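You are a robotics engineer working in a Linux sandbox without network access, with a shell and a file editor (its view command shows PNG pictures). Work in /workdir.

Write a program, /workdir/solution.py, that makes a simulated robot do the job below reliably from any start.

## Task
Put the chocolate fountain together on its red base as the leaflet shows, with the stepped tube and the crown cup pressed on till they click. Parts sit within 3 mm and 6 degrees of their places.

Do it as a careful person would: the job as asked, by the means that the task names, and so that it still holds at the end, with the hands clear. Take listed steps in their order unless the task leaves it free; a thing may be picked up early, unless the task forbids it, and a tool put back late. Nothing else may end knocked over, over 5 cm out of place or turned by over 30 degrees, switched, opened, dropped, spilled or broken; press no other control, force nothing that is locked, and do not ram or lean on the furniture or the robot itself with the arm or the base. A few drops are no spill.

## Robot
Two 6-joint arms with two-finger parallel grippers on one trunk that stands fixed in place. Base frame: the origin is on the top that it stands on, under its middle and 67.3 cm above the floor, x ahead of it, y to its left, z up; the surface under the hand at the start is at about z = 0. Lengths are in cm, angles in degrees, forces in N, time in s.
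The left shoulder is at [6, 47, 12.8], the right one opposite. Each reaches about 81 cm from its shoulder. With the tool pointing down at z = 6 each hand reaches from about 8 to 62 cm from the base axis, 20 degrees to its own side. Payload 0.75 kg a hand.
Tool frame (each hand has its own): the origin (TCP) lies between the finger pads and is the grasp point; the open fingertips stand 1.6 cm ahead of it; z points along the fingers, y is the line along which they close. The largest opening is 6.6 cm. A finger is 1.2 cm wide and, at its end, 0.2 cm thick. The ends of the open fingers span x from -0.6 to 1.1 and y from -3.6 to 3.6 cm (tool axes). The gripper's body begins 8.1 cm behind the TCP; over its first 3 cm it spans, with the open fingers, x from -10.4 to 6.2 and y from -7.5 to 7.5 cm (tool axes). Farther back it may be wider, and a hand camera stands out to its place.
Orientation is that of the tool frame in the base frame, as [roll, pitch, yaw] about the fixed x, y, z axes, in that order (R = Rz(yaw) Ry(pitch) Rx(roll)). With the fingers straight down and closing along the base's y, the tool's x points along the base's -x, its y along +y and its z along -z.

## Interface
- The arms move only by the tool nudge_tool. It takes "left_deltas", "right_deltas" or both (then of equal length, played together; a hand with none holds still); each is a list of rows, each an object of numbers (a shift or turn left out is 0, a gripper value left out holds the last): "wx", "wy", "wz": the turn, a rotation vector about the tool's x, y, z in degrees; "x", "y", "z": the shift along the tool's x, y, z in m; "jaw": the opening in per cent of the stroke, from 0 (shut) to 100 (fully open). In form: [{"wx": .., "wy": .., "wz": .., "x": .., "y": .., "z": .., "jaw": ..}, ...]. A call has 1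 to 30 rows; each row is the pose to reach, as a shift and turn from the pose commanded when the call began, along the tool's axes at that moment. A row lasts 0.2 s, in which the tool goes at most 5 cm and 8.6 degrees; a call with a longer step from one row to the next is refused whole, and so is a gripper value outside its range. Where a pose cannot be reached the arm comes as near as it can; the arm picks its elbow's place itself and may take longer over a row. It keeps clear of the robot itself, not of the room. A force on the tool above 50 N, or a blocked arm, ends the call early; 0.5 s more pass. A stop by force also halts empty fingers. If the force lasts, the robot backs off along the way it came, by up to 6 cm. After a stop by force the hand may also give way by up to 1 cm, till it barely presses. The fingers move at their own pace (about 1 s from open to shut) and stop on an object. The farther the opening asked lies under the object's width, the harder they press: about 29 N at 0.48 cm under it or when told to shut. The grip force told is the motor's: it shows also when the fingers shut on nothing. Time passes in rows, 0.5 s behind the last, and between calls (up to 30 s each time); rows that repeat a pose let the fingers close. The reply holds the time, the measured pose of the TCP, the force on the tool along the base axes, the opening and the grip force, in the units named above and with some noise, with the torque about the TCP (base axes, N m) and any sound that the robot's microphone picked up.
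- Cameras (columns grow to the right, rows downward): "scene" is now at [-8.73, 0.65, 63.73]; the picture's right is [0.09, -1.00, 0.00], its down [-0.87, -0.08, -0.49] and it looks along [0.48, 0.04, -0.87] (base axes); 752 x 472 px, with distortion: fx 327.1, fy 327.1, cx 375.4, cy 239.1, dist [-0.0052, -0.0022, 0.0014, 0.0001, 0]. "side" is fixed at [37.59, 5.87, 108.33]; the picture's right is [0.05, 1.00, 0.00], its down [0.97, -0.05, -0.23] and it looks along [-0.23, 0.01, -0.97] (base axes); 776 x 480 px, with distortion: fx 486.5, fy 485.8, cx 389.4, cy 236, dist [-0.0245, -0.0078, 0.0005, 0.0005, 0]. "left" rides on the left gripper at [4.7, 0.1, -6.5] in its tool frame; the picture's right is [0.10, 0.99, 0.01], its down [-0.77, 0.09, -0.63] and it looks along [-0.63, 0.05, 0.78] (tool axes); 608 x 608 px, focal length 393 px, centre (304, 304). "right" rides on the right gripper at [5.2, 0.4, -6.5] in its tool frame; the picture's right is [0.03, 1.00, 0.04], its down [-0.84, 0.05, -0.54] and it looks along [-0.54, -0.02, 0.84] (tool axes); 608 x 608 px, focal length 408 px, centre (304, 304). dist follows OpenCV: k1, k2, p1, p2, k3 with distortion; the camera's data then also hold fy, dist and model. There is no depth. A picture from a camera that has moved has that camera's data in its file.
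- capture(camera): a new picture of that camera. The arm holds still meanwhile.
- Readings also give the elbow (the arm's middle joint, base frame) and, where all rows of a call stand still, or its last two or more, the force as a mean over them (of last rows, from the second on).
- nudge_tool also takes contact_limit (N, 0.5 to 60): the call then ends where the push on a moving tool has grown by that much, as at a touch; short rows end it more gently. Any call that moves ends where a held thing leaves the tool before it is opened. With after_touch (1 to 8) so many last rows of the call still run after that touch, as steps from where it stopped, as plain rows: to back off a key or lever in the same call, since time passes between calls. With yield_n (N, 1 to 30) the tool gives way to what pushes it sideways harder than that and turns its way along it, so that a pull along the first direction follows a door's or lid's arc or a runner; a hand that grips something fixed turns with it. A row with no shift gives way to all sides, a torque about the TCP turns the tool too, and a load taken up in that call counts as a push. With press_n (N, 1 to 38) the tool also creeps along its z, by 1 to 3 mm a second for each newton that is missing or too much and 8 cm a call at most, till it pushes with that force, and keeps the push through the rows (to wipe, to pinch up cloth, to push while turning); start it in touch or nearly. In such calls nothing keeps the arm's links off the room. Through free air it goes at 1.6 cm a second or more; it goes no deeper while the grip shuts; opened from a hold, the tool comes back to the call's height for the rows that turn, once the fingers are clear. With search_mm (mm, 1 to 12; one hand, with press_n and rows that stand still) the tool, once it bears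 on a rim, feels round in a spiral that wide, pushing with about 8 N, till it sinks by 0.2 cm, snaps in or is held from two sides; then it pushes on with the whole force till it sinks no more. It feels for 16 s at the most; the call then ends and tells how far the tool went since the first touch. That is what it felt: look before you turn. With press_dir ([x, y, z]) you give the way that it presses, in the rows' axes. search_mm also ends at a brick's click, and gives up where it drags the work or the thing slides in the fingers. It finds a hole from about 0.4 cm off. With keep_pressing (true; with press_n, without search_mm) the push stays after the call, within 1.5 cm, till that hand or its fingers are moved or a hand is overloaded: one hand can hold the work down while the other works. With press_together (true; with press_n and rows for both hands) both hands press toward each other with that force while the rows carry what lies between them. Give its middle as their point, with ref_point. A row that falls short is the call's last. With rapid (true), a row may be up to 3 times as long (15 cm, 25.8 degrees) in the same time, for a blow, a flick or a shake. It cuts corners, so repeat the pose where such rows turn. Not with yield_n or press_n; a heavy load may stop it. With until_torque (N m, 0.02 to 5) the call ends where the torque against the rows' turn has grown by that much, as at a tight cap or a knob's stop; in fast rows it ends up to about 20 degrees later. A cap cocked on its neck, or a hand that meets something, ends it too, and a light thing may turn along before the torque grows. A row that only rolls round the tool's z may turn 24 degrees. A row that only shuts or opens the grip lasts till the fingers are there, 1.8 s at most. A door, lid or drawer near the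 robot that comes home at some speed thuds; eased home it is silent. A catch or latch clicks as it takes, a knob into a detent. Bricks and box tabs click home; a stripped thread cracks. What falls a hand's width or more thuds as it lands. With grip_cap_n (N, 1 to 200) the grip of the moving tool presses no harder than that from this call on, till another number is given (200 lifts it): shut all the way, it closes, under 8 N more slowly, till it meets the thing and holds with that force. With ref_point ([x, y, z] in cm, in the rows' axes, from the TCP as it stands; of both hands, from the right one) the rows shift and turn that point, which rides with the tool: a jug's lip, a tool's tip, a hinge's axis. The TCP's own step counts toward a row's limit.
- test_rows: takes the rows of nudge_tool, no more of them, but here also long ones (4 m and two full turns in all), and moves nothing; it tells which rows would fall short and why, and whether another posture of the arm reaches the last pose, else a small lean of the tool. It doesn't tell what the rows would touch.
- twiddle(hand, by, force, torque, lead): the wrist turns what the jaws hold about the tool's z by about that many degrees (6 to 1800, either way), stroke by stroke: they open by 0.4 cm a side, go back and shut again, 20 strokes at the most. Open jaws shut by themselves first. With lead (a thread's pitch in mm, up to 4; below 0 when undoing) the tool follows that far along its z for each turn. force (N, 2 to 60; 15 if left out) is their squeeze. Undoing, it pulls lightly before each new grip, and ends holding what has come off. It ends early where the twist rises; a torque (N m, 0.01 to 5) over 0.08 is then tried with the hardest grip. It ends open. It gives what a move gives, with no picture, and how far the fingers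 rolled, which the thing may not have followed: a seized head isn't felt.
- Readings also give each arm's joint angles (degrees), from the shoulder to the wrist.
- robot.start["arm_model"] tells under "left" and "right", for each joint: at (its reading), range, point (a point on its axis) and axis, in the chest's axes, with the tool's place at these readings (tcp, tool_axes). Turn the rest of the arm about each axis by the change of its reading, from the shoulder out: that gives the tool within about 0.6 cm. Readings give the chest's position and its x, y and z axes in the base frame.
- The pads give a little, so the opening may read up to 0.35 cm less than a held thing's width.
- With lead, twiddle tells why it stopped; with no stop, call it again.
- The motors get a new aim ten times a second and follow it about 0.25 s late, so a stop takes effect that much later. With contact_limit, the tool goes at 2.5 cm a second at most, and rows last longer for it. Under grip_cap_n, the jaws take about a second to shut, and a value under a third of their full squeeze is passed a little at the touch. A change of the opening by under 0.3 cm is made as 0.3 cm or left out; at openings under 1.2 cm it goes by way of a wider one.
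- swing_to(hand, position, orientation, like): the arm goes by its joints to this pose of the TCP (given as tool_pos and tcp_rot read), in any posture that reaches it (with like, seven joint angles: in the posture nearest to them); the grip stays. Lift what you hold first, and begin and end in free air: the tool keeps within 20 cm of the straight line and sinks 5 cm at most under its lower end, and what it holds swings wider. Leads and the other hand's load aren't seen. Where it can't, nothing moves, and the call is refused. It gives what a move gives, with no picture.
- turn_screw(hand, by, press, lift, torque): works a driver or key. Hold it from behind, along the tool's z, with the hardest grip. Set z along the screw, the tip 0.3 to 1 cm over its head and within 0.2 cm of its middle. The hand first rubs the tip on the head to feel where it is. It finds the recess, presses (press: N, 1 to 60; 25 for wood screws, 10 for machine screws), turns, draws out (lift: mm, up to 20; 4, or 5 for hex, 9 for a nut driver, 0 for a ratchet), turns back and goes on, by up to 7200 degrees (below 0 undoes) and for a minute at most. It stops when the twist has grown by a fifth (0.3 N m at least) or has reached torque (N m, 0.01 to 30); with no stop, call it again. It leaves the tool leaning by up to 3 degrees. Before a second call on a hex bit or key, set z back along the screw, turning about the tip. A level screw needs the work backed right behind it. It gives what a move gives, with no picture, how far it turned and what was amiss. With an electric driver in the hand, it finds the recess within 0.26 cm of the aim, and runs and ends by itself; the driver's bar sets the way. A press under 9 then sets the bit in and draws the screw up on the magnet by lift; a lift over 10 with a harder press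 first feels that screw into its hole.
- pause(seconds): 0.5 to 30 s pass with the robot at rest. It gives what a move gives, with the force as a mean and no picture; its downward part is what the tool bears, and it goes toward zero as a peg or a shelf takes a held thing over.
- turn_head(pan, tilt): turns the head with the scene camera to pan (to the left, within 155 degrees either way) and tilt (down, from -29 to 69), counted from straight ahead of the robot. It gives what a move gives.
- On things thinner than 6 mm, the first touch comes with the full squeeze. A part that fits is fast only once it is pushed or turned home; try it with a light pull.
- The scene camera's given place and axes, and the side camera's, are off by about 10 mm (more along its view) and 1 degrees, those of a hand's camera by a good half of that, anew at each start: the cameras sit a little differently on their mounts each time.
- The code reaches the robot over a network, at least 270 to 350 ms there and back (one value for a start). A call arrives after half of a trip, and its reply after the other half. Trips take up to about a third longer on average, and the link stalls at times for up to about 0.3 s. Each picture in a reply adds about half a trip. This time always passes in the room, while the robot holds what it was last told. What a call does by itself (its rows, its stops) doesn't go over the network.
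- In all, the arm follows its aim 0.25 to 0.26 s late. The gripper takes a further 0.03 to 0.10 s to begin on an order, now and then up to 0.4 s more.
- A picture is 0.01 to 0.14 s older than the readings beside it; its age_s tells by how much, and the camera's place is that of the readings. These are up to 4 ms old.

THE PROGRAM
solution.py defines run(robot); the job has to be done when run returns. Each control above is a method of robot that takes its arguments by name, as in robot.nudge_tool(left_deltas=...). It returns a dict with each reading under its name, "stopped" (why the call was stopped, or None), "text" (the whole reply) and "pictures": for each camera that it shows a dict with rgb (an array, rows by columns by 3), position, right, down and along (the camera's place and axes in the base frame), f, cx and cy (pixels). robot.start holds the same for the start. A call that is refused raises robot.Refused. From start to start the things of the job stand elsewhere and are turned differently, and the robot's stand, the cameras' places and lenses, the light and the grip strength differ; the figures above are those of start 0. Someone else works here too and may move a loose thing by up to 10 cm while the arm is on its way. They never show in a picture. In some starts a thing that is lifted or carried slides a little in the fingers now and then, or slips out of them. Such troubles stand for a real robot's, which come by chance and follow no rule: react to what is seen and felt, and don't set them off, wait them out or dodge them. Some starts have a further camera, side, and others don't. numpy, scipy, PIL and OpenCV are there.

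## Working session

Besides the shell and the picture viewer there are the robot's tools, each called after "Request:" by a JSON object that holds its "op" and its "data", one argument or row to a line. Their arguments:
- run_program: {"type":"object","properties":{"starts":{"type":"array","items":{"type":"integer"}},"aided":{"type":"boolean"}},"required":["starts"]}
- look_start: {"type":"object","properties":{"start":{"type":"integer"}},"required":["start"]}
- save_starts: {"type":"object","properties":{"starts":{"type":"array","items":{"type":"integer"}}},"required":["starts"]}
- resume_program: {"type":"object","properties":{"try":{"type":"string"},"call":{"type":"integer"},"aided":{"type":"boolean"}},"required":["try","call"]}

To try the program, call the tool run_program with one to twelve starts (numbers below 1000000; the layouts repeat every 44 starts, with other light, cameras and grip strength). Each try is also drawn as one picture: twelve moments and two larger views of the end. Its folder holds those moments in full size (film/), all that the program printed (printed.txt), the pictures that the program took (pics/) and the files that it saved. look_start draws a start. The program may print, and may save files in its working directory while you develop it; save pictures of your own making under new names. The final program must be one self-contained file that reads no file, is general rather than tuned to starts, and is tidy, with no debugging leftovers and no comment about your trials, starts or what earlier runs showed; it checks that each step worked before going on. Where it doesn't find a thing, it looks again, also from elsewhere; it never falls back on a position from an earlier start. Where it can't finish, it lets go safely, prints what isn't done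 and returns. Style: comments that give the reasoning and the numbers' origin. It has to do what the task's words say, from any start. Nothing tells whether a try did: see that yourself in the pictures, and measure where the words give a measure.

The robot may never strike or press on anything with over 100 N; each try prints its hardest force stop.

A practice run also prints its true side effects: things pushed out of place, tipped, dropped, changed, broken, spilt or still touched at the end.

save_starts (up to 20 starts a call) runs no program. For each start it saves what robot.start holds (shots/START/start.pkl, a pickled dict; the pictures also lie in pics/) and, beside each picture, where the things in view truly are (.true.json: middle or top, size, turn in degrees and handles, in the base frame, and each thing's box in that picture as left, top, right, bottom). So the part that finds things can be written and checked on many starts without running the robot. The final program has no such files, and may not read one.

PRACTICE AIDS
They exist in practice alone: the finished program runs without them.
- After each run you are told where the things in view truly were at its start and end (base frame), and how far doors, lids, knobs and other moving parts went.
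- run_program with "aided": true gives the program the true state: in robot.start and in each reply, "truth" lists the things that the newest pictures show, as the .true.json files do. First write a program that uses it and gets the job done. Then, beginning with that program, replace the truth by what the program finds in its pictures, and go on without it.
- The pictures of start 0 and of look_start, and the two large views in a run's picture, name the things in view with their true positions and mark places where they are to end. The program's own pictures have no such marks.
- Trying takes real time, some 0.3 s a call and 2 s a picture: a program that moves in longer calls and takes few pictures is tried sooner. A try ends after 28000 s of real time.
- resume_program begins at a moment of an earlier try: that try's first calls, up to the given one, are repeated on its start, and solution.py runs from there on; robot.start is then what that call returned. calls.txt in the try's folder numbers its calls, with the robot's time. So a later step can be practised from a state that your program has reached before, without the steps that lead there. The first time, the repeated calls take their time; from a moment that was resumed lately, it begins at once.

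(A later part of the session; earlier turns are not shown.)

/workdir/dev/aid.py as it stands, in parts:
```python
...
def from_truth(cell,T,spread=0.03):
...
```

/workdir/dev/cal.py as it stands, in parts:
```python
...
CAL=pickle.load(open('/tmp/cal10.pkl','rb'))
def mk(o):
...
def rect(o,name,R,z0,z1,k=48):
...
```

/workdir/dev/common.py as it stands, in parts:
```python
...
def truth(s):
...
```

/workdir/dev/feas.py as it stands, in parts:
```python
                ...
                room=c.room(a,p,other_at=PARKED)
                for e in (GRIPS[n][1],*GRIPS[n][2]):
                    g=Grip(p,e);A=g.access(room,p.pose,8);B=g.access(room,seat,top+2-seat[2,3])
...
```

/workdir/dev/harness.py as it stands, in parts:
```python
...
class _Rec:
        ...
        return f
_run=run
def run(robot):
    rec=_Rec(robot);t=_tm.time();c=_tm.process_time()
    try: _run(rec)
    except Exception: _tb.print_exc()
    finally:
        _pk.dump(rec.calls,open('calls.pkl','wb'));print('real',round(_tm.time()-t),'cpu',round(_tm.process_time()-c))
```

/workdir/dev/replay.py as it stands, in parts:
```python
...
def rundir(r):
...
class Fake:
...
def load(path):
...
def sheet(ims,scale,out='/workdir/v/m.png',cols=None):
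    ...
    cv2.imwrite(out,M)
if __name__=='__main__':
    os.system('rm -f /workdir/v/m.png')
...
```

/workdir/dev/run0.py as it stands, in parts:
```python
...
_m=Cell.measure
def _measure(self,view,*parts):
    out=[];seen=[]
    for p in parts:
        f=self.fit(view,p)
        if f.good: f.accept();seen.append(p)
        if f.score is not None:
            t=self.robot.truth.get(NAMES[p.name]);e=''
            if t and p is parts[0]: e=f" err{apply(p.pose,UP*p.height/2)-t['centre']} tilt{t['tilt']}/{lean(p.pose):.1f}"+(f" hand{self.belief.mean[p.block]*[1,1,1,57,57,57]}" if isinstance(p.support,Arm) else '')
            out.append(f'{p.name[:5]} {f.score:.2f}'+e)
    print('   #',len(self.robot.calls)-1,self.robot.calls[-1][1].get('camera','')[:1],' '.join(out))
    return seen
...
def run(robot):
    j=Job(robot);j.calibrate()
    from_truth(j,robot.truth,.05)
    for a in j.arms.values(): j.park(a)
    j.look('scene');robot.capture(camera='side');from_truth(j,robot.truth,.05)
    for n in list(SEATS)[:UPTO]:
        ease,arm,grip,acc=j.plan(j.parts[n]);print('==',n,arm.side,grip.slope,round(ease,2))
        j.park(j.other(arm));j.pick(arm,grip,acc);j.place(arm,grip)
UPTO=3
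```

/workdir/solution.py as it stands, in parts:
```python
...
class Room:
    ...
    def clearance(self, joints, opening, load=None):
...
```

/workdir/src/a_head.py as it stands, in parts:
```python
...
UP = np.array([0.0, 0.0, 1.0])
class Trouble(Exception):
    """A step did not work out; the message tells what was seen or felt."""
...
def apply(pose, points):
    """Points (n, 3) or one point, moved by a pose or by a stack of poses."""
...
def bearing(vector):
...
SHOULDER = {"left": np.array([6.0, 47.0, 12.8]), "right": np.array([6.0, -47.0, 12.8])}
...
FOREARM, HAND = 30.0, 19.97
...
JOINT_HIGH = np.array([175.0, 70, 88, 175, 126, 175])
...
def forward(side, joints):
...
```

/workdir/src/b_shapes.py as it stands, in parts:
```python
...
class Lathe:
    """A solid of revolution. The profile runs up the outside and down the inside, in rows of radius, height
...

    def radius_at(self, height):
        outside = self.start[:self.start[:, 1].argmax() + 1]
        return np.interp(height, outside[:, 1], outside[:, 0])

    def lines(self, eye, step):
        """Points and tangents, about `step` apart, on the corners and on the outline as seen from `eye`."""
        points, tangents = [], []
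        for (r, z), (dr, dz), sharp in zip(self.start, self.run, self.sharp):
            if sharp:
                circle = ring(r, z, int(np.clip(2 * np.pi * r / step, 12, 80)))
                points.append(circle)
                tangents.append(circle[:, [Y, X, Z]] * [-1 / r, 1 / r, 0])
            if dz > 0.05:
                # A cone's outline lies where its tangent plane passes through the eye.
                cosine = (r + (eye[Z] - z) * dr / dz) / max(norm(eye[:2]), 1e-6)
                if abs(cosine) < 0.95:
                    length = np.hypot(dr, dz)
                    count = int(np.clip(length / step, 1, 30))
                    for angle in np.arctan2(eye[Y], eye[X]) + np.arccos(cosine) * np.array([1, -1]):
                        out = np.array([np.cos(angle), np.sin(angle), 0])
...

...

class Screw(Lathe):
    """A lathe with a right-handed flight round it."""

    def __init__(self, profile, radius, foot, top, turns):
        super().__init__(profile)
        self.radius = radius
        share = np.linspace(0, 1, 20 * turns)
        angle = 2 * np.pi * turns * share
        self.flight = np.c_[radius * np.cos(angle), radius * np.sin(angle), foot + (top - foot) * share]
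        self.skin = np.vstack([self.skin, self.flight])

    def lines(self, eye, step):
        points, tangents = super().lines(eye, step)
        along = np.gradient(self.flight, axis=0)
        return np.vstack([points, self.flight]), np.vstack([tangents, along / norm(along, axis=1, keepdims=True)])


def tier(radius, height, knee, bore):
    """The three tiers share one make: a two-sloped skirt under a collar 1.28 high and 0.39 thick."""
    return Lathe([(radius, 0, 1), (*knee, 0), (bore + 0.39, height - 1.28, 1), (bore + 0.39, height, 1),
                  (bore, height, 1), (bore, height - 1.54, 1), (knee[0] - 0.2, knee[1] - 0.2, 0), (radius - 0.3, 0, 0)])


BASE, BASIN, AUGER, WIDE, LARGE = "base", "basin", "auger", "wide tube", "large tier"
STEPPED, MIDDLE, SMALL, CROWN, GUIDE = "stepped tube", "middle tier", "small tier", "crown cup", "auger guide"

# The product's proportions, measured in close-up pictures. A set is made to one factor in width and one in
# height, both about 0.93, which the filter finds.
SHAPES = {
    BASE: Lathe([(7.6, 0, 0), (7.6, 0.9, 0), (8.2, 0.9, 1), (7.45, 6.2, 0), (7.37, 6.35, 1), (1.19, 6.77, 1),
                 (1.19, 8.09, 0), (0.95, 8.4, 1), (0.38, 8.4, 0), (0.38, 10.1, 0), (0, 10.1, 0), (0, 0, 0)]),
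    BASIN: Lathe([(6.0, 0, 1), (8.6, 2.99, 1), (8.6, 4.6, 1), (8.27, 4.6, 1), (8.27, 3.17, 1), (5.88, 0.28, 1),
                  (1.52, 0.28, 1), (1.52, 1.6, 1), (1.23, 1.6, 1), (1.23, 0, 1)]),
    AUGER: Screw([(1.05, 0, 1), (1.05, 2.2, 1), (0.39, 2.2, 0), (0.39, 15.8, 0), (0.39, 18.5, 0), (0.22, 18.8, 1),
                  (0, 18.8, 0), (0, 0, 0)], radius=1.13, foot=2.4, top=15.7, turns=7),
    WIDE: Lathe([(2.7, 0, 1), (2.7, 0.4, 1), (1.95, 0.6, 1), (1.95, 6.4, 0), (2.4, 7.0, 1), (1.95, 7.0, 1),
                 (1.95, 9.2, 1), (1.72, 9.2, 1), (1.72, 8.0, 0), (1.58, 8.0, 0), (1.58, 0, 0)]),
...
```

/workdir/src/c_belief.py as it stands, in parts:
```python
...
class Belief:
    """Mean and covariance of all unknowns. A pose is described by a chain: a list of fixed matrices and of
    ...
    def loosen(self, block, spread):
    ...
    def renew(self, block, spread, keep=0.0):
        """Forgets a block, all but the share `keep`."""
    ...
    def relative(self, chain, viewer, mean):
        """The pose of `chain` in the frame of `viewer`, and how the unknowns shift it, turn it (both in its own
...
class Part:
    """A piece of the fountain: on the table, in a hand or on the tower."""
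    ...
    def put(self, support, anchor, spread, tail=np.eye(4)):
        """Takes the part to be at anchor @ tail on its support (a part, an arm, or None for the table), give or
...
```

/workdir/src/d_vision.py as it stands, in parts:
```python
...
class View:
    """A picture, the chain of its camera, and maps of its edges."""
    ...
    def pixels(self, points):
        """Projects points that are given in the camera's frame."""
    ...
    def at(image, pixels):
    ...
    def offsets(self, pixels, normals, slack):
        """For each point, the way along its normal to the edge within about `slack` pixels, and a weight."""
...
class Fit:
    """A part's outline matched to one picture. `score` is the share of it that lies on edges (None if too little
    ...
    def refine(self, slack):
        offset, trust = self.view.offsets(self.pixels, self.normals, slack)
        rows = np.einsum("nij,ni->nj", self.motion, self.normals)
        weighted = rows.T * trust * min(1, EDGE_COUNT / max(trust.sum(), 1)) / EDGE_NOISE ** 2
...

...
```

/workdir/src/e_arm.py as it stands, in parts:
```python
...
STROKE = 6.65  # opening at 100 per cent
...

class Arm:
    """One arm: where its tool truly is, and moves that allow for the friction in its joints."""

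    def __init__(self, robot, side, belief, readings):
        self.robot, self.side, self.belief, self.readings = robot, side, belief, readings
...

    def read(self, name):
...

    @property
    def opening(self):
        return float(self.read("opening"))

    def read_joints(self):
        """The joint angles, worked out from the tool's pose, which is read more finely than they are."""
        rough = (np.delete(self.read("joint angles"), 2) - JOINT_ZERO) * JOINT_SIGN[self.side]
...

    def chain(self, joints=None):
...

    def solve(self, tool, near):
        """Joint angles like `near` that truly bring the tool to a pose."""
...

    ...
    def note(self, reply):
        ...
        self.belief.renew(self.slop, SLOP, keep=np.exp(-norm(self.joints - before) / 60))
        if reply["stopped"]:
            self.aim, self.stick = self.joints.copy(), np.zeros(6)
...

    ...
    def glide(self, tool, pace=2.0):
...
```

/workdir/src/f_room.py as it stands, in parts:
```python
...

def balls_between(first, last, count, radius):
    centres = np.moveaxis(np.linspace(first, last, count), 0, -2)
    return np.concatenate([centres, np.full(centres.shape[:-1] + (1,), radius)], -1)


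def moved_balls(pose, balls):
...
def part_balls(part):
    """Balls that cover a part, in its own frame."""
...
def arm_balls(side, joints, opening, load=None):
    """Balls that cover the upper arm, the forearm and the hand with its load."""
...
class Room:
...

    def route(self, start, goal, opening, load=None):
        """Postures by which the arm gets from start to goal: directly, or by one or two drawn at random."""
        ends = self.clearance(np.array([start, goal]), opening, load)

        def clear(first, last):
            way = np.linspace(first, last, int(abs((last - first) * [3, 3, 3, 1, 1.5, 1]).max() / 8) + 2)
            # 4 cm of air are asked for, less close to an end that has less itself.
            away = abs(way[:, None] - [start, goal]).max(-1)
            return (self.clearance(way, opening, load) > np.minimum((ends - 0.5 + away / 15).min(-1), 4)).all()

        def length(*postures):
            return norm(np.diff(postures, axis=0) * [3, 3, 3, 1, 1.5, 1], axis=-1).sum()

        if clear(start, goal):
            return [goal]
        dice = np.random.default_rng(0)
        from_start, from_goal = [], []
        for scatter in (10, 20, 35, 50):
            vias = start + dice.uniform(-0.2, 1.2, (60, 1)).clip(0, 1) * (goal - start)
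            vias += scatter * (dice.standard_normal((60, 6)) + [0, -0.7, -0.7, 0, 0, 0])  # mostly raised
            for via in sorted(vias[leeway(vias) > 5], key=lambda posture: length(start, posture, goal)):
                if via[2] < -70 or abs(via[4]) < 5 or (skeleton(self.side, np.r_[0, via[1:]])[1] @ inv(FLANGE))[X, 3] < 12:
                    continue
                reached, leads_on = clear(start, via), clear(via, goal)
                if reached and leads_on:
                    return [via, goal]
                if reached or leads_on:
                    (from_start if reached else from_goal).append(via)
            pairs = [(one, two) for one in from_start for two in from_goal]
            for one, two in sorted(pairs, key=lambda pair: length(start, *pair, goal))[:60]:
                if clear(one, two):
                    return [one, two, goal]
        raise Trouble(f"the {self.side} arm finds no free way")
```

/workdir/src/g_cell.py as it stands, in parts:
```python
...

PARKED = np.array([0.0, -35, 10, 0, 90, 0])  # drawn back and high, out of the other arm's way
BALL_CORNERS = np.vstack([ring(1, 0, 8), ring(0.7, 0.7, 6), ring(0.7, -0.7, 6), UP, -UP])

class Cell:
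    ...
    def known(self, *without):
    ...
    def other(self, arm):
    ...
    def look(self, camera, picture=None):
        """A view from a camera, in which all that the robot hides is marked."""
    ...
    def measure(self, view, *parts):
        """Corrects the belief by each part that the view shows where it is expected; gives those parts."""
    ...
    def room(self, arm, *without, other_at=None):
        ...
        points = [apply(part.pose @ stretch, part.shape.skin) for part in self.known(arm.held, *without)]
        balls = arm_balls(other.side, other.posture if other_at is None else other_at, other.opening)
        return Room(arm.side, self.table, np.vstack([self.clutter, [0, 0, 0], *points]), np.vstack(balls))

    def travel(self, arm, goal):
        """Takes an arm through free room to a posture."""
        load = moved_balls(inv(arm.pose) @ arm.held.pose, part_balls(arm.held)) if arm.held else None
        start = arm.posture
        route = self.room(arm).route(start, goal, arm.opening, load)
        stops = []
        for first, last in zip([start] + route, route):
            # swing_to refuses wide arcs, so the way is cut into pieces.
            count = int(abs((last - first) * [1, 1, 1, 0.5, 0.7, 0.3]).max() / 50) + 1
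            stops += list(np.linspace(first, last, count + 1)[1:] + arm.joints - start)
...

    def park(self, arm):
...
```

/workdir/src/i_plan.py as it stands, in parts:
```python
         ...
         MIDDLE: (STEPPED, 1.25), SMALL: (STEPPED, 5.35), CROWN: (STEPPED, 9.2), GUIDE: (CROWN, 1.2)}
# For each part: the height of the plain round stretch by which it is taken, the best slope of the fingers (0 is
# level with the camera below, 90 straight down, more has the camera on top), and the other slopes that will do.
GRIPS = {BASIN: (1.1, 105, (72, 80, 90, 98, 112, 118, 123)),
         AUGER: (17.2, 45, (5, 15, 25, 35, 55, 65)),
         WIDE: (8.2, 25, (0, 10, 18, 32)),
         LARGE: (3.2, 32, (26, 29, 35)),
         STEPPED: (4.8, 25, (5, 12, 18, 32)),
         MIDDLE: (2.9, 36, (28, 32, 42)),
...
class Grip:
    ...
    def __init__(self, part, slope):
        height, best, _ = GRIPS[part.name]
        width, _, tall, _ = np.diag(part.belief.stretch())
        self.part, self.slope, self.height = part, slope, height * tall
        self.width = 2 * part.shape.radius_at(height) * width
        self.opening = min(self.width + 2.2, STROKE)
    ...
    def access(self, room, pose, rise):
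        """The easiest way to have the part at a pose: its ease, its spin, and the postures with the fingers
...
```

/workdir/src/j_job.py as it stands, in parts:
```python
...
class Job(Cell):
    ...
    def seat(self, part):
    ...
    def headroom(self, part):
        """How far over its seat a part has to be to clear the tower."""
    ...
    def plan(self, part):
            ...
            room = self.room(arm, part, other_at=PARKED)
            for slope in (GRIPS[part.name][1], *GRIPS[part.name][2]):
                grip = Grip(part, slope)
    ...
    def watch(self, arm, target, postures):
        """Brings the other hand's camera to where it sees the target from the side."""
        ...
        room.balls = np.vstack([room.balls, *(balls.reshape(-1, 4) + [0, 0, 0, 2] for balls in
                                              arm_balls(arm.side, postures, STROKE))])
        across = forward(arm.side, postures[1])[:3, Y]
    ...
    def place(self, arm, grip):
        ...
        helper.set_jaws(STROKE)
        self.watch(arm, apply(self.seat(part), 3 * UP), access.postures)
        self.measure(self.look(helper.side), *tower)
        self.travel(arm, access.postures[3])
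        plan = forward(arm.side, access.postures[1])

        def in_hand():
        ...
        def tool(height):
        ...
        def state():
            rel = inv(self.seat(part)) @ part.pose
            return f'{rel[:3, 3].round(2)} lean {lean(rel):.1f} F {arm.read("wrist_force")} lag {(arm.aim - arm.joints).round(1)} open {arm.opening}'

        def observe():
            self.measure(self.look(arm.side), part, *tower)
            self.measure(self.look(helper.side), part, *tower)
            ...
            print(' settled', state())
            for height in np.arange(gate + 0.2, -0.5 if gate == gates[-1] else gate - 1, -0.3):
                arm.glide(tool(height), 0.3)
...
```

View /workdir/v/m.png

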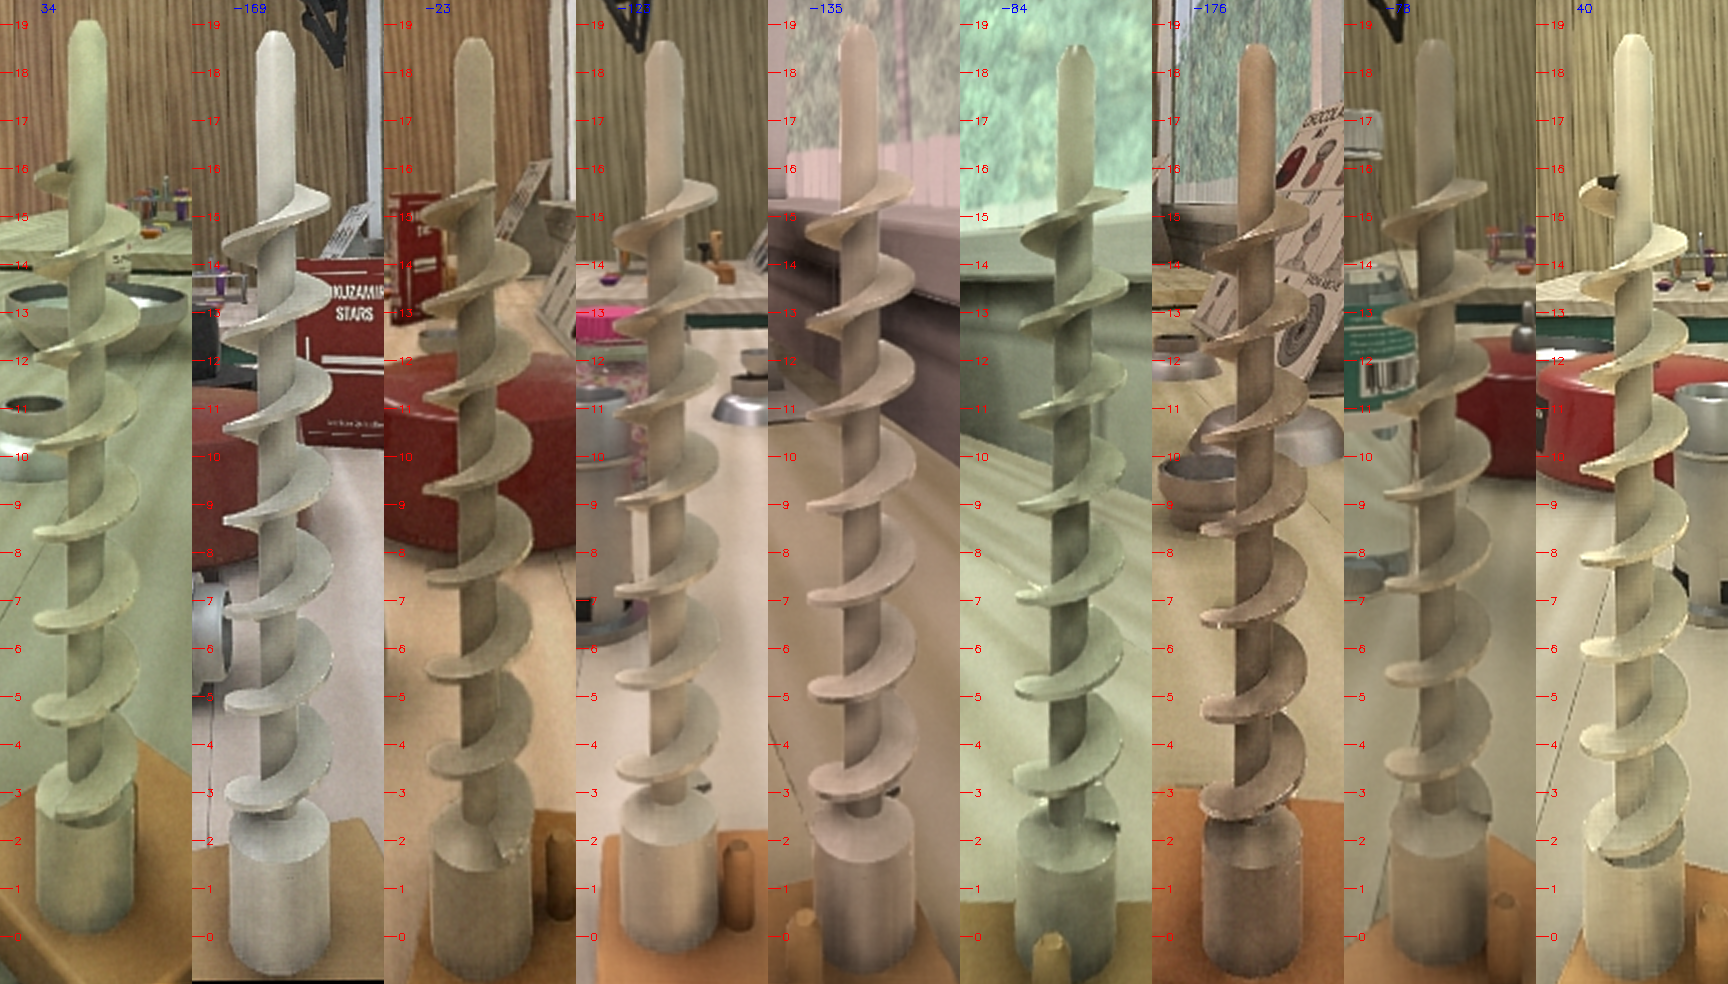

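```bash
cd /workdir && python3 - <<'E'
p='src/b_shapes.py';s=open(p).read()
a=s.index('class Screw');b=s.index('def tier')
s=s[:a]+'''class Screw(Lathe):
    """A lathe with a right-handed flight round it."""

    def __init__(self, profile, radius, foot, pitch, turns, thickness):
        super().__init__(profile)
        self.radius, self.foot, self.pitch, self.turns, self.thickness = radius, foot, pitch, turns, thickness
        self.skin = np.vstack([self.skin, self.flight(8)])

    def flight(self, per_turn):
        way = np.linspace(0, self.turns, per_turn * self.turns)
        angle = 2 * np.pi * way
        return np.c_[self.radius * np.cos(angle), self.radius * np.sin(angle), self.foot + self.pitch * way]

    def lines(self, eye, step):
        points, tangents = super().lines(eye, step)
        rim = self.flight(int(np.clip(5 / step, 10, 30)))
        along = np.gradient(rim, axis=0)
        # Of the rim's upper and lower corner, the one that stands out against the background is the edge.
        normal = np.cross(along, eye - rim)
        rim[:, Z] += self.thickness / 2 * np.tanh(4 * (normal * rim)[:, :2].sum(1) / (normal[:, Z] + 1e-9))
        return np.vstack([points, rim]), np.vstack([tangents, along / norm(along, axis=1, keepdims=True)])

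    def hides(self, eye, points):
        ray = eye - points
        nearest = -(ray * points)[:, :2].sum(1) / (ray * ray)[:, :2].sum(1)
        share = nearest + np.linspace(-1, 1, 11)[:, None] * self.radius / norm(ray[:, :2], axis=1)
        path = points + np.maximum(share, 0.15 / norm(ray, axis=1))[..., None] * ray
        way = (path[..., Z] - self.foot) / self.pitch
        storey = np.floor(way - np.unwrap(bearing(path), period=360, axis=0) / 360)
        inside = (norm(path[..., :2], axis=-1) < self.radius) & (way > 0) & (way < self.turns)
        return super().hides(eye, points) | ((storey[1:] != storey[:-1]) & inside[1:] & inside[:-1]).any(0)


'''+s[b:]
s=s.replace('''Screw([(1.05, 0, 1), (1.05, 2.2, 1), (0.39, 2.2, 0), (0.39, 15.8, 0), (0.39, 18.5, 0), (0.22, 18.8, 1),
                  (0, 18.8, 0), (0, 0, 0)], radius=1.13, foot=2.4, top=15.7, turns=7)''','''Screw([(1.05, 0, 1), (1.05, 2.2, 1), (0.39, 2.5, 0), (0.39, 9, 0), (0.39, 15.8, 0), (0.39, 18.4, 0),
                  (0.22, 18.8, 1), (0, 18.8, 0), (0, 0, 0)], radius=1.13, foot=2.4, pitch=1.9, turns=7, thickness=0.12)''')
s=s.replace("int(np.clip(2 * np.pi * r / step, 12, 80))","int(np.clip(2 * np.pi * r / step, 8, 80))")
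open(p,'w').write(s)
E
cat > dev/shapefit.py <<'E'
"""bundle fit of shape parameters: each view has its own free pose"""
from cal import *
def fit_one(o,v,name,shape,spread):
    b=Belief();b.renew(b.size,[1e-4,1e-4]);b.renew(b.table,np.zeros(6));b.mean[b.size]=o['stretch'][0,0],o['stretch'][2,2]
    p=Part(name,b);p.shape=shape;p.put(None,o['poses'][name],spread);oth=[]
    for n,P in o['poses'].items():
        if n!=name: q=Part(n,b);q.put(None,P,np.zeros(6));oth.append(q)
    return Fit(v,p,oth)
def bundle(name,make,x,obs,spread,thr=.4,its=4,sig=.1):
    x=np.array(x,float);x0=x.copy();vs=[mk(o) for o in obs]
    for it in range(its):
        H=np.eye(len(x))/sig**2;g=(x0-x)/sig**2;sc=[]
        for o,v in zip(obs,vs):
            f=fit_one(o,v,name,make(x),spread)
            if f.score is None: continue
            sc.append(f.score)
            if f.score<thr: continue
            M=f.belief.relative(f.part.chain(),v.chain,f.mean)[0]@o['stretch'];eye=inv(M)[:3,3]
            step=4*norm(eye-UP*make(x).height/2)/v.focal[0];P,_=make(x).lines(eye,step);idx=cKDTree(P).query(f.points)[1];J=[]
            for e in np.eye(len(x)):
                Q=make(x+1e-5*e).lines(eye,step)[0]
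                J.append(((v.pixels(apply(M,Q[idx]))-v.pixels(apply(M,P[idx])))*f.normals).sum(1)/1e-5 if len(Q)==len(P) else np.zeros(len(idx)))
            off,tr=v.offsets(f.pixels,f.normals,2 if it<2 else 1.2);A=np.einsum('nij,ni->nj',f.motion,f.normals)[:,:6];J=np.array(J).T
            C=(f.slopes@f.belief.cov@f.slopes.T)[:6,:6];off=off+A@(f.slopes@(f.mean-f.belief.mean))[:6]
            W=inv(np.diag(2/(tr+1e-6))+A@C@A.T);H+=J.T@W@J;g+=J.T@W@off
        x+=np.linalg.solve(H,g)
        if it in(0,its-1): print(name,len(sc),np.percentile(sc,[10,50,90]),x.round(2))
    print('   sd',np.sqrt(np.diag(inv(H))).round(2));return x
if __name__=='__main__':
    bundle(AUGER,lambda x:Screw([(x[0],0,1),(x[0],x[1],1),(x[2],2.5,0),(x[2],9,0),(x[2],15.8,0),(x[2],x[3],0),(x[4],18.8,1),(0,18.8,0),(0,0,0)],x[5],x[6],x[7],7,x[8]),[1.05,2.2,.39,18.4,.22,1.13,2.4,1.9,.12],[o for o in CAL if o['k']>10],[.2,.2,.2,.01,.01,.02])
    H=[o for o in CAL if o['c']!='scene' and o['k']<8]
    def near(n,k=30): return sorted([o for o in H if mkvis(o,n)],key=lambda o:norm(o['cam'][:3,3]-o['poses'][n][:3,3]))[:k]
    def mkvis(o,n):
        q=apply(inv(o['cam'])@o['poses'][n],UP*3);u=q[:2]/q[2]*o['f']+o['cc'];return q[2]>0 and View.at(o['clear'],u)>0
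    sp=[.15,.15,.15,.004,.004,0]
    bundle(WIDE,lambda x:Lathe([(2.7,0,1),(2.7,x[0],1),(x[1],x[2],1),(x[1],x[3],0),(x[4],x[5],1),(x[1],x[6],1),(x[1],9.2,1),(x[7],9.2,1),(x[7],8,0),(1.58,8,0),(1.58,0,0)]),[.4,1.95,.6,6.4,2.4,7,7,1.72],near(WIDE),sp)
    bundle(BASE,lambda x:Lathe([(7.6,0,0),(7.6,x[1],0),(x[0],x[1],1),(x[2],6.2,0),(x[3],x[4],1),(x[5],x[6],1),(x[5],8.09,0),(x[7],x[8],1),(.38,x[8],0),(.38,10.1,0),(0,10.1,0),(0,0,0)]),[8.2,.9,7.45,7.37,6.35,1.19,6.77,.95,8.4],near(BASE),sp)
    ims=[]
    for n,R,h in((WIDE,3.5,11),(GUIDE,3.5,7),(CROWN,3.5,7),(STEPPED,3.5,12)):
        ims+=[cv2.resize(rect(o,n,R,-3,h,30),(210,360)) for o in near(n,8)]
    sheet(ims,1,cols=8)
E
python3 dev/shapefit.py
```

```text
auger 24 [0.481 0.547 0.588] [ 1.04  2.2   0.39 18.45  0.2   1.12  2.41  1.9   0.11]
auger 24 [0.478 0.546 0.59 ] [ 1.05  2.19  0.39 18.45  0.2   1.11  2.41  1.9   0.14]
   sd [0.   0.01 0.   0.03 0.01 0.   0.01 0.   0.01]
wide tube 30 [0.59  0.651 0.731] [0.27 1.93 0.59 6.42 2.36 6.98 6.8  1.77]
wide tube 30 [0.606 0.674 0.727] [0.2  1.93 0.56 6.43 2.39 6.99 6.7  1.75]
   sd [0.02 0.01 0.03 0.08 0.01 0.02 0.02 0.01]
base 30 [0.743 0.784 0.849] [8.11 0.72 7.38 7.34 6.44 1.1  6.71 0.96 8.37]
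base 30 [0.764 0.818 0.875] [8.06 0.71 7.38 7.34 6.45 1.1  6.72 1.01 8.33]
   sd [0.01 0.04 0.02 0.01 0.03 0.01 0.04 0.01 0.04]
```

View /workdir/v/m.png

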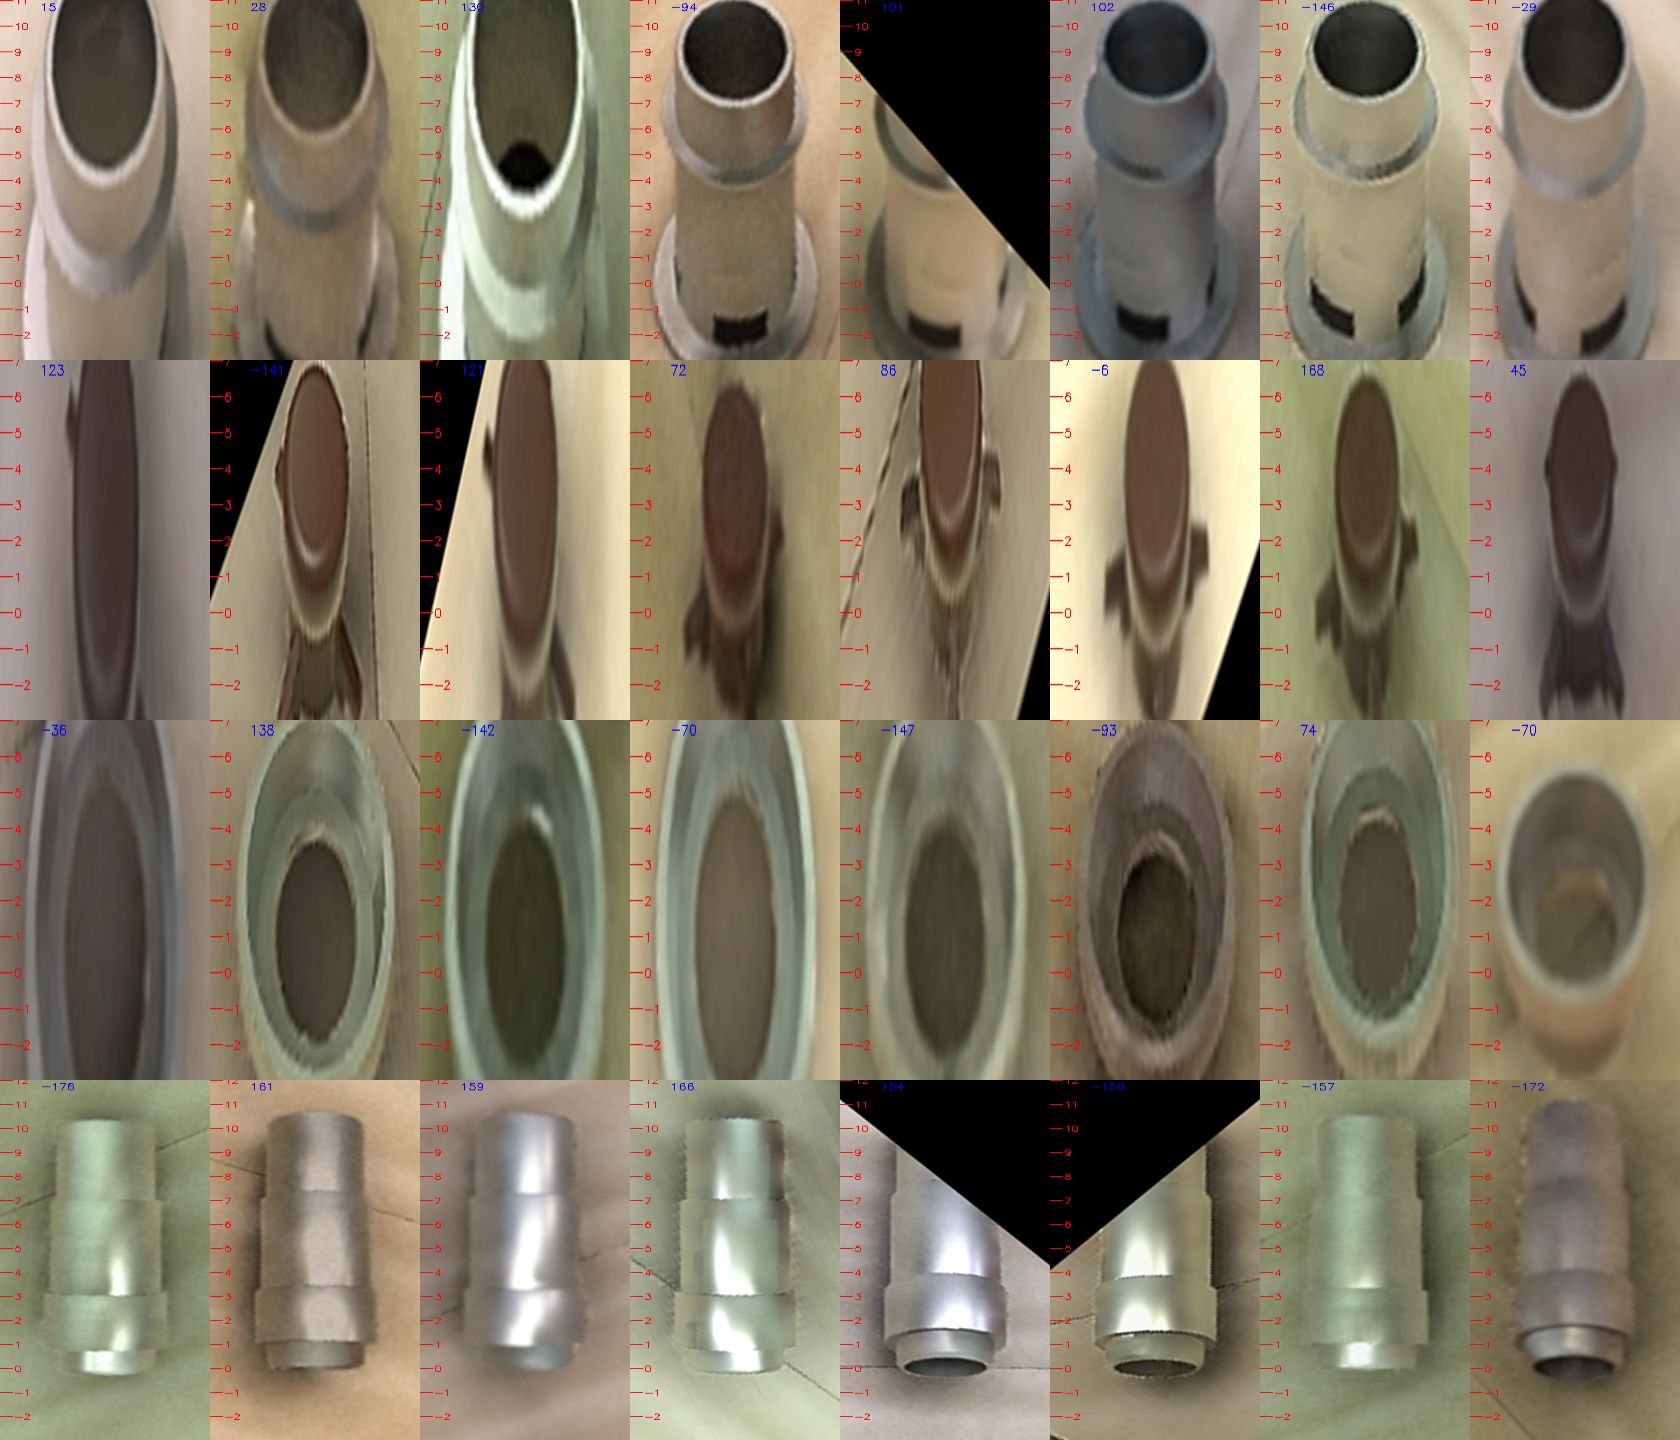

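```bash
cd /workdir && python3 - <<'E'
p='src/b_shapes.py';s=open(p).read()
s=s.replace("(0.39, 18.4, 0)","(0.39, 18.45, 0)").replace("(0.22, 18.8, 1), (0, 18.8, 0), (0, 0, 0)], radius=1.13, foot=2.4, pitch=1.9, turns=7, thickness=0.12","(0.2, 18.8, 1), (0, 18.8, 0), (0, 0, 0)], radius=1.12, foot=2.4, pitch=1.9, turns=7, thickness=0.14")
s=s.replace("(2.7, 0.4, 1), (1.95, 0.6, 1)","(2.7, 0.25, 1), (1.95, 0.6, 1)")
a=s.index("\n    def radius_at");b=s.index("\n    def lines");s=s[:a]+s[b:]
open(p,'w').write(s)
p='src/i_plan.py';s=open(p).read()
for n,r in dict(BASIN=1.52,AUGER=.39,WIDE=1.95,LARGE=2.43,STEPPED=1.82,MIDDLE=2.24,SMALL=2.05,CROWN=2.6,GUIDE=1.06).items():
    a=s.index('GRIPS = ');s=s[:a]+s[a:].replace(n+': (',f'{n}: ({r}, ',1)
s=s.replace("height, best, _ = GRIPS","radius, height, best, _ = GRIPS").replace("2 * part.shape.radius_at(height) * width","2 * radius * width").replace("For each part: the height of the plain round stretch by which it is taken, the best slope of the fingers (0 is","For each part: radius and height of the plain stretch by which it is taken, the best slope of the fingers (0 is")
open(p,'w').write(s)
p='src/e_arm.py';s=open(p).read()
s=s.replace("""        if reply["stopped"]:""","""        if self.held:
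            self.belief.loosen(self.held.block, CREEP)
        if reply["stopped"]:""")
s=s.replace("\n\n\nclass Arm","\nCREEP = [0.03, 0.06, 0.03, 0.008, 0.02, 0.01]  # by how much a part shifts and turns in the fingers in one move\n\n\nclass Arm")
open(p,'w').write(s)
p='src/j_job.py';s=open(p).read()
s=s.replace("(GRIPS[part.name][1], *GRIPS[part.name][2])","(GRIPS[part.name][2], *GRIPS[part.name][3])")
a=s.index("            for height in np.arange(gate");b=s.index("        observe()\n        print(' seated'")
s=s[:a]+'''            goal, debt, stalls = (0.05 if gate == gates[-1] else gate - 1), 0, 0
            height = (inv(self.seat(part)) @ part.pose)[Z, 3]
            while height > goal and stalls < 6:
                step = max(0.4 - debt, 0.05)
                arm.glide(tool(height - step), 0.25)
                before, height = height, (inv(self.seat(part)) @ part.pose)[Z, 3]
                debt = max(0, debt + step - (before - height)) if before - height < 0.15 else 0
                stalls = stalls + 1 if debt else 0
                print('  down', round(step, 2), state())
                if stalls == 3:
                    observe()
                    height = (inv(self.seat(part)) @ part.pose)[Z, 3]
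'''+s[b:]
s=s.replace(" lag {(arm.aim - arm.joints).round(1)} open {arm.opening}","")
open(p,'w').write(s)
p='dev/run0.py';s=open(p).read()
s=s.replace("""    for a in j.arms.values(): j.park(a)
    j.look('scene');robot.capture(camera='side');from_truth(j,robot.truth,.05)
""","""    V=[]
    for a in j.arms.values():
        s=-np.sign(SHOULDER[a.side][Y])
        for q in ([35,0,-12,0,112,0],[80,-25,-5,0,115,40],[10,-25,-5,0,115,-30]):
            j.travel(a,np.array(q,float)*[s,1,1,1,1,1]);V.append(j.look(a.side))
    from_truth(j,robot.truth,.3)
    for v in V: _m(j,v,*j.known())
""").replace("UPTO=3","UPTO=9").replace("""err{apply(p.pose,UP*p.height/2)-t['centre']} ""","""err{apply(p.pose,UP*p.height/2)-t['centre']-(apply(self.parts[BASE].pose,UP*self.parts[BASE].height/2)-self.robot.truth['fountain base']['centre'])} """)
open(p,'w').write(s)
E
sed -i 's/GRIPS\[n\]\[1\],\*GRIPS\[n\]\[2\]/GRIPS[n][2],*GRIPS[n][3]/' dev/feas.py
cat >> dev/harness.py <<'E'
        print('\n'.join(['.'*99]*0))
E
python3 - <<'E'
p='/workdir/dev/harness.py';s=open(p).read()
a=s.index('_run=run')
s=s[:a]+'''_run=run
def run(robot):
    import sys
    rec=_Rec(robot);t=_tm.time();c=_tm.process_time();out=sys.stdout;sys.stdout=open('log.txt','w')
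    try: _run(rec)
    except Exception: print(_tb.format_exc());print('! CRASH',_tb.format_exc().splitlines()[-1])
    finally:
        sys.stdout.close();sys.stdout=out
        print(*[l for l in open('log.txt') if l[0]=='!'][-12:],sep='',end='')
        _pk.dump(rec.calls,open('calls.pkl','wb'));print('real',round(_tm.time()-t),'cpu',round(_tm.process_time()-c))
'''
open(p,'w').write(s)
E
dev/build.sh dev/aid.py dev/run0.py dev/harness.py
```

```text
(no output)
```

Request:
{"op": "run_program", "data": {
  "starts": [35],
  "aided": true
}}

```text
start 35: the program ran to its end; ended at 51 s after 39 calls; force stops 0; side effects: fountain basin is still touched; picture: runs/011_start35/film.png
truly, at the start (base frame, cm): fountain base middle [16.5, -2.2, 4.1], turned 159.0 degrees; steel basin middle [46.0, 14.4, 1.7], turned -132.0 degrees; auger middle [46.3, -41.6, 9.1], turned -123.0 degrees; wide tower tube middle [5.1, -23.2, 3.7], turned 146.0 degrees; large tier middle [27.3, 20.3, 1.3], turned -113.0 degrees; middle tier middle [20.6, -40.4, 1.2], turned -113.0 degrees; small tier middle [43.1, -14.1, 1.0], turned 95.0 degrees; auger guide middle [33.5, -6.2, 1.5], turned -75.0 degrees; stepped tower tube middle [27.1, -26.9, 1.3], turned -38.0 degrees; crown cup middle [43.9, 32.7, 0.9], turned -24.0 degrees; jar of sprinkles middle [46.8, 47.7, 4.6], turned 88.0 degrees; leaflet middle [69.3, 20.6, 11.9], turned -99.0 degrees; drying peg middle [47.0, -40.5, 1.0], turned -48.0 degrees
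truly, at the end (base frame, cm): fountain base middle [16.5, -2.2, 4.1], turned 159.0 degrees; steel basin middle [46.0, 14.5, 9.0], turned -131.0 degrees; auger middle [46.3, -41.6, 9.1], turned -123.0 degrees; wide tower tube middle [5.1, -23.2, 3.7], turned 146.0 degrees; large tier middle [27.3, 20.3, 1.3], turned -113.0 degrees; middle tier middle [20.6, -40.4, 1.2], turned -113.0 degrees; small tier middle [43.1, -14.1, 1.0], turned 95.0 degrees; auger guide middle [33.5, -6.2, 1.5], turned -75.0 degrees; stepped tower tube middle [27.1, -26.9, 1.3], turned -38.0 degrees; crown cup middle [43.9, 32.7, 0.9], turned -24.0 degrees; leaflet middle [69.3, 20.6, 11.9], turned -99.0 degrees; bottle of water middle [63.9, -10.4, 9.1], turned -85.0 degrees; jar of sprinkles middle [46.8, 47.7, 4.6], turned 88.0 degrees; drying peg middle [47.0, -40.5, 1.0], turned -48.0 degrees
! CRASH <run_path>.Trouble: the left arm finds no free way
real 45 cpu 3
```

```bash
cd /workdir && python3 - <<'E'
import sys;sys.path.insert(0,'dev')
from replay import *
d=rundir(11);G=load(d+'/solution.py');R=Fake(d);r0=G['Room'].route
def r(s,a,b,o,l=None):
    if l is not None: print(a.round(),b.round(),s.clearance(np.linspace(a,b,12),o,l),file=sys.stderr)
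    return r0(s,a,b,o,l)
G['Room'].route=r
with contextlib.redirect_stdout(io.StringIO()):
    try: G['run'](R)
    except BaseException as e: pass
E
tail -12 runs/011_start35/log.txt | head -3; head -9 runs/011_start35/log.txt
```

```text
    j.park(j.other(arm));j.pick(arm,grip,acc);j.place(arm,grip)
                                              ~~~~~~~^^^^^^^^^^
  File "solution.py", line 1097, in place
mount left 0.79
mount right 0.8
== basin left 105 0.9
   # 27 l basin 0.79 err[-0.11  0.22 -0.03] tilt0/0.1
   # 29 l basin 0.64 err[-0.11  0.24 -0.03] tilt0/0.0
   # 31 l basin 0.52 err[-0.11  0.24 -0.03] tilt0/0.1
gripped 2.72 2.67 33.3
   # 33 l basin 0.57 err[-0.08  0.13 -0.03] tilt0/0.8 hand[-0.    0.01  0.02 -0.43  0.46  0.  ]
   # 35 l basin 0.51 err[-0.06  0.17 -0.01] tilt1/1.9 hand[-0.01  0.01  0.01 -0.39  0.43 -0.01][-44.  45. -41.  11.  97.  49.] [-84.  38. -37.  13.  97.  58.] [ 3.97  2.5  -0.74 -3.05 -4.43 -3.67 -3.96 -2.78 -0.54  0.12  1.79  3.41]
```

```bash
cd /workdir && python3 - <<'E'
p='src/f_room.py';s=open(p).read()
a=s.index("    def route(")
s=s[:a]+'''    def route(self, start, goal, opening, load=None):
        """Postures by which the arm gets from start to goal, with as much air round it as can be had."""
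        ends = self.clearance(np.array([start, goal]), opening, load)

        def clear(first, last):
            way = np.linspace(first, last, int(abs((last - first) * SWEEP).max() / 2.5) + 2)
            # Close to an end that has little air itself, less is asked for.
            away = abs(way[:, None] - [start, goal]).max(-1)
            return (self.clearance(way, opening, load) > np.minimum((ends - 0.5 + away / 15).min(-1), air)).all()

        for air in (4, 2.5, 1.5):
            route = connect(start, goal, clear)
            if route:
                return route
        raise Trouble(f"the {self.side} arm finds no free way")


def connect(start, goal, clear):
    """Grows random branches from both postures until two of them can be joined; None if that doesn't happen."""
    if clear(start, goal):
        return [start, goal]
    dice = np.random.default_rng(0)
    trees = [[start]], [[goal]]
    for scatter in np.linspace(3, 35, 250):
        via = start + np.clip(dice.uniform(-0.3, 1.3), 0, 1) * (goal - start)
        # Drawing the arm back and up is the likeliest way round things; the wrist keeps the hand's slope.
        drawn = dice.uniform() * (PARKED - via)[1:3]
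        via = via + np.r_[0, drawn, 0, -drawn.sum() * np.cos(np.radians(via[3])), 0] + scatter * dice.standard_normal(6)
        via = np.clip(via, [-170, -50, -66, -170, -100, -170], JOINT_HIGH - 5)
        if abs(via[4]) < 5 or apply(forward("left", np.r_[0, via[1:]]), -HAND * UP)[X] < SHOULDER["left"][X] + 6:
            continue  # a straight wrist, or one right over the shoulder, leaves the posture undefined
        joined = []
        for tree in trees:
            for branch in sorted(tree, key=lambda way: norm((way[-1] - via) * SWEEP) + 20 * len(way))[:2]:
                if clear(branch[-1], via):
                    tree.append(branch + [via])
                    joined.append(branch)
                    break
        if len(joined) == 2:
            return joined[0] + [via] + joined[1][::-1]
    return None


'''
s=s.replace("\n\n\ndef balls_between","""
PARKED = np.array([0.0, -30, -5, 0, 100, 0])  # drawn back and high, out of the other arm's way
SWEEP = np.array([1, 1, 0.9, 0.35, 0.5, 0.3])  # about how far the hand goes for a degree of each joint


def balls_between""",1)
open(p,'w').write(s)
p='src/g_cell.py';s=open(p).read()
s=s.replace("PARKED = np.array([0.0, -35, 10, 0, 90, 0])  # drawn back and high, out of the other arm's way\n","").replace("zip([start] + route, route)","zip(route, route[1:])").replace("* [1, 1, 1, 0.5, 0.7, 0.3]).max()","* SWEEP).max()")
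a=s.index("        load = moved_balls");b=s.index("        start = arm.posture");s=s[:a]+s[b:]
s=s.replace("arm.opening, load)","arm.opening, arm.load)").replace("other_at, other.opening)","other_at, other.opening, other.load)")
open(p,'w').write(s)
p='src/e_arm.py';s=open(p).read()
s=s.replace("""    def solve(self""","""    @property
    def load(self):
        \"\"\"Balls that cover what the hand holds, in tool axes.\"\"\"
        return moved_balls(inv(self.pose) @ self.held.pose, part_balls(self.held)) if self.held else None

    def solve(self""")
open(p,'w').write(s)
p='src/j_job.py';s=open(p).read()
s=s.replace("""        self.watch(arm, apply(self.seat(part), 3 * UP), access.postures)
        self.measure(self.look(helper.side), *tower)
        self.travel(arm, access.postures[3])
""","""        self.travel(arm, access.postures[3])
        self.watch(arm, apply(self.seat(part), min(self.headroom(part) / 2, 7) * UP), access.postures)
""").replace("arm_balls(arm.side, postures, STROKE)","arm_balls(arm.side, postures, STROKE, arm.load)")
open(p,'w').write(s)
E
dev/build.sh dev/aid.py dev/run0.py dev/harness.py
```

```text
(no output)
```

Request:
{"op": "run_program", "data": {
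  "starts": [35],
  "aided": true
}}

```text
start 35: the program ran to its end; ended at 177 s after 146 calls; force stops 0; side effects: none; picture: runs/012_start35/film.png
truly, at the start (base frame, cm): fountain base middle [16.5, -2.2, 4.1], turned 159.0 degrees; steel basin middle [46.0, 14.4, 1.7], turned -132.0 degrees; auger middle [46.3, -41.6, 9.1], turned -123.0 degrees; wide tower tube middle [5.1, -23.2, 3.7], turned 146.0 degrees; large tier middle [27.3, 20.3, 1.3], turned -113.0 degrees; middle tier middle [20.6, -40.4, 1.2], turned -113.0 degrees; small tier middle [43.1, -14.1, 1.0], turned 95.0 degrees; auger guide middle [33.5, -6.2, 1.5], turned -75.0 degrees; stepped tower tube middle [27.1, -26.9, 1.3], turned -38.0 degrees; crown cup middle [43.9, 32.7, 0.9], turned -24.0 degrees; jar of sprinkles middle [46.8, 47.7, 4.6], turned 88.0 degrees; leaflet middle [69.3, 20.6, 11.9], turned -99.0 degrees; drying peg middle [47.0, -40.5, 1.0], turned -48.0 degrees
truly, at the end (base frame, cm): fountain base middle [16.5, -2.2, 4.1], turned 159.0 degrees; steel basin middle [16.6, -2.2, 7.6], turned 175.0 degrees; auger middle [16.5, -2.2, 15.3], turned -112.0 degrees; wide tower tube middle [0.2, -29.7, 2.0], turned 142.0 degrees; large tier middle [27.3, 20.3, 1.3], turned -113.0 degrees; middle tier middle [20.6, -40.4, 1.2], turned -113.0 degrees; small tier middle [43.1, -14.1, 1.0], turned 95.0 degrees; auger guide middle [33.5, -6.2, 1.5], turned -75.0 degrees; stepped tower tube middle [27.1, -26.9, 1.3], turned -38.0 degrees; crown cup middle [43.9, 32.7, 0.9], turned -24.0 degrees; jar of sprinkles middle [46.8, 47.7, 4.6], turned 88.0 degrees
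! CRASH <run_path>.Trouble: the right arm was stopped: stopped in row 8 (right hand): the held thing left the tool; the commanded pose is now the measured one
real 174 cpu 8
```

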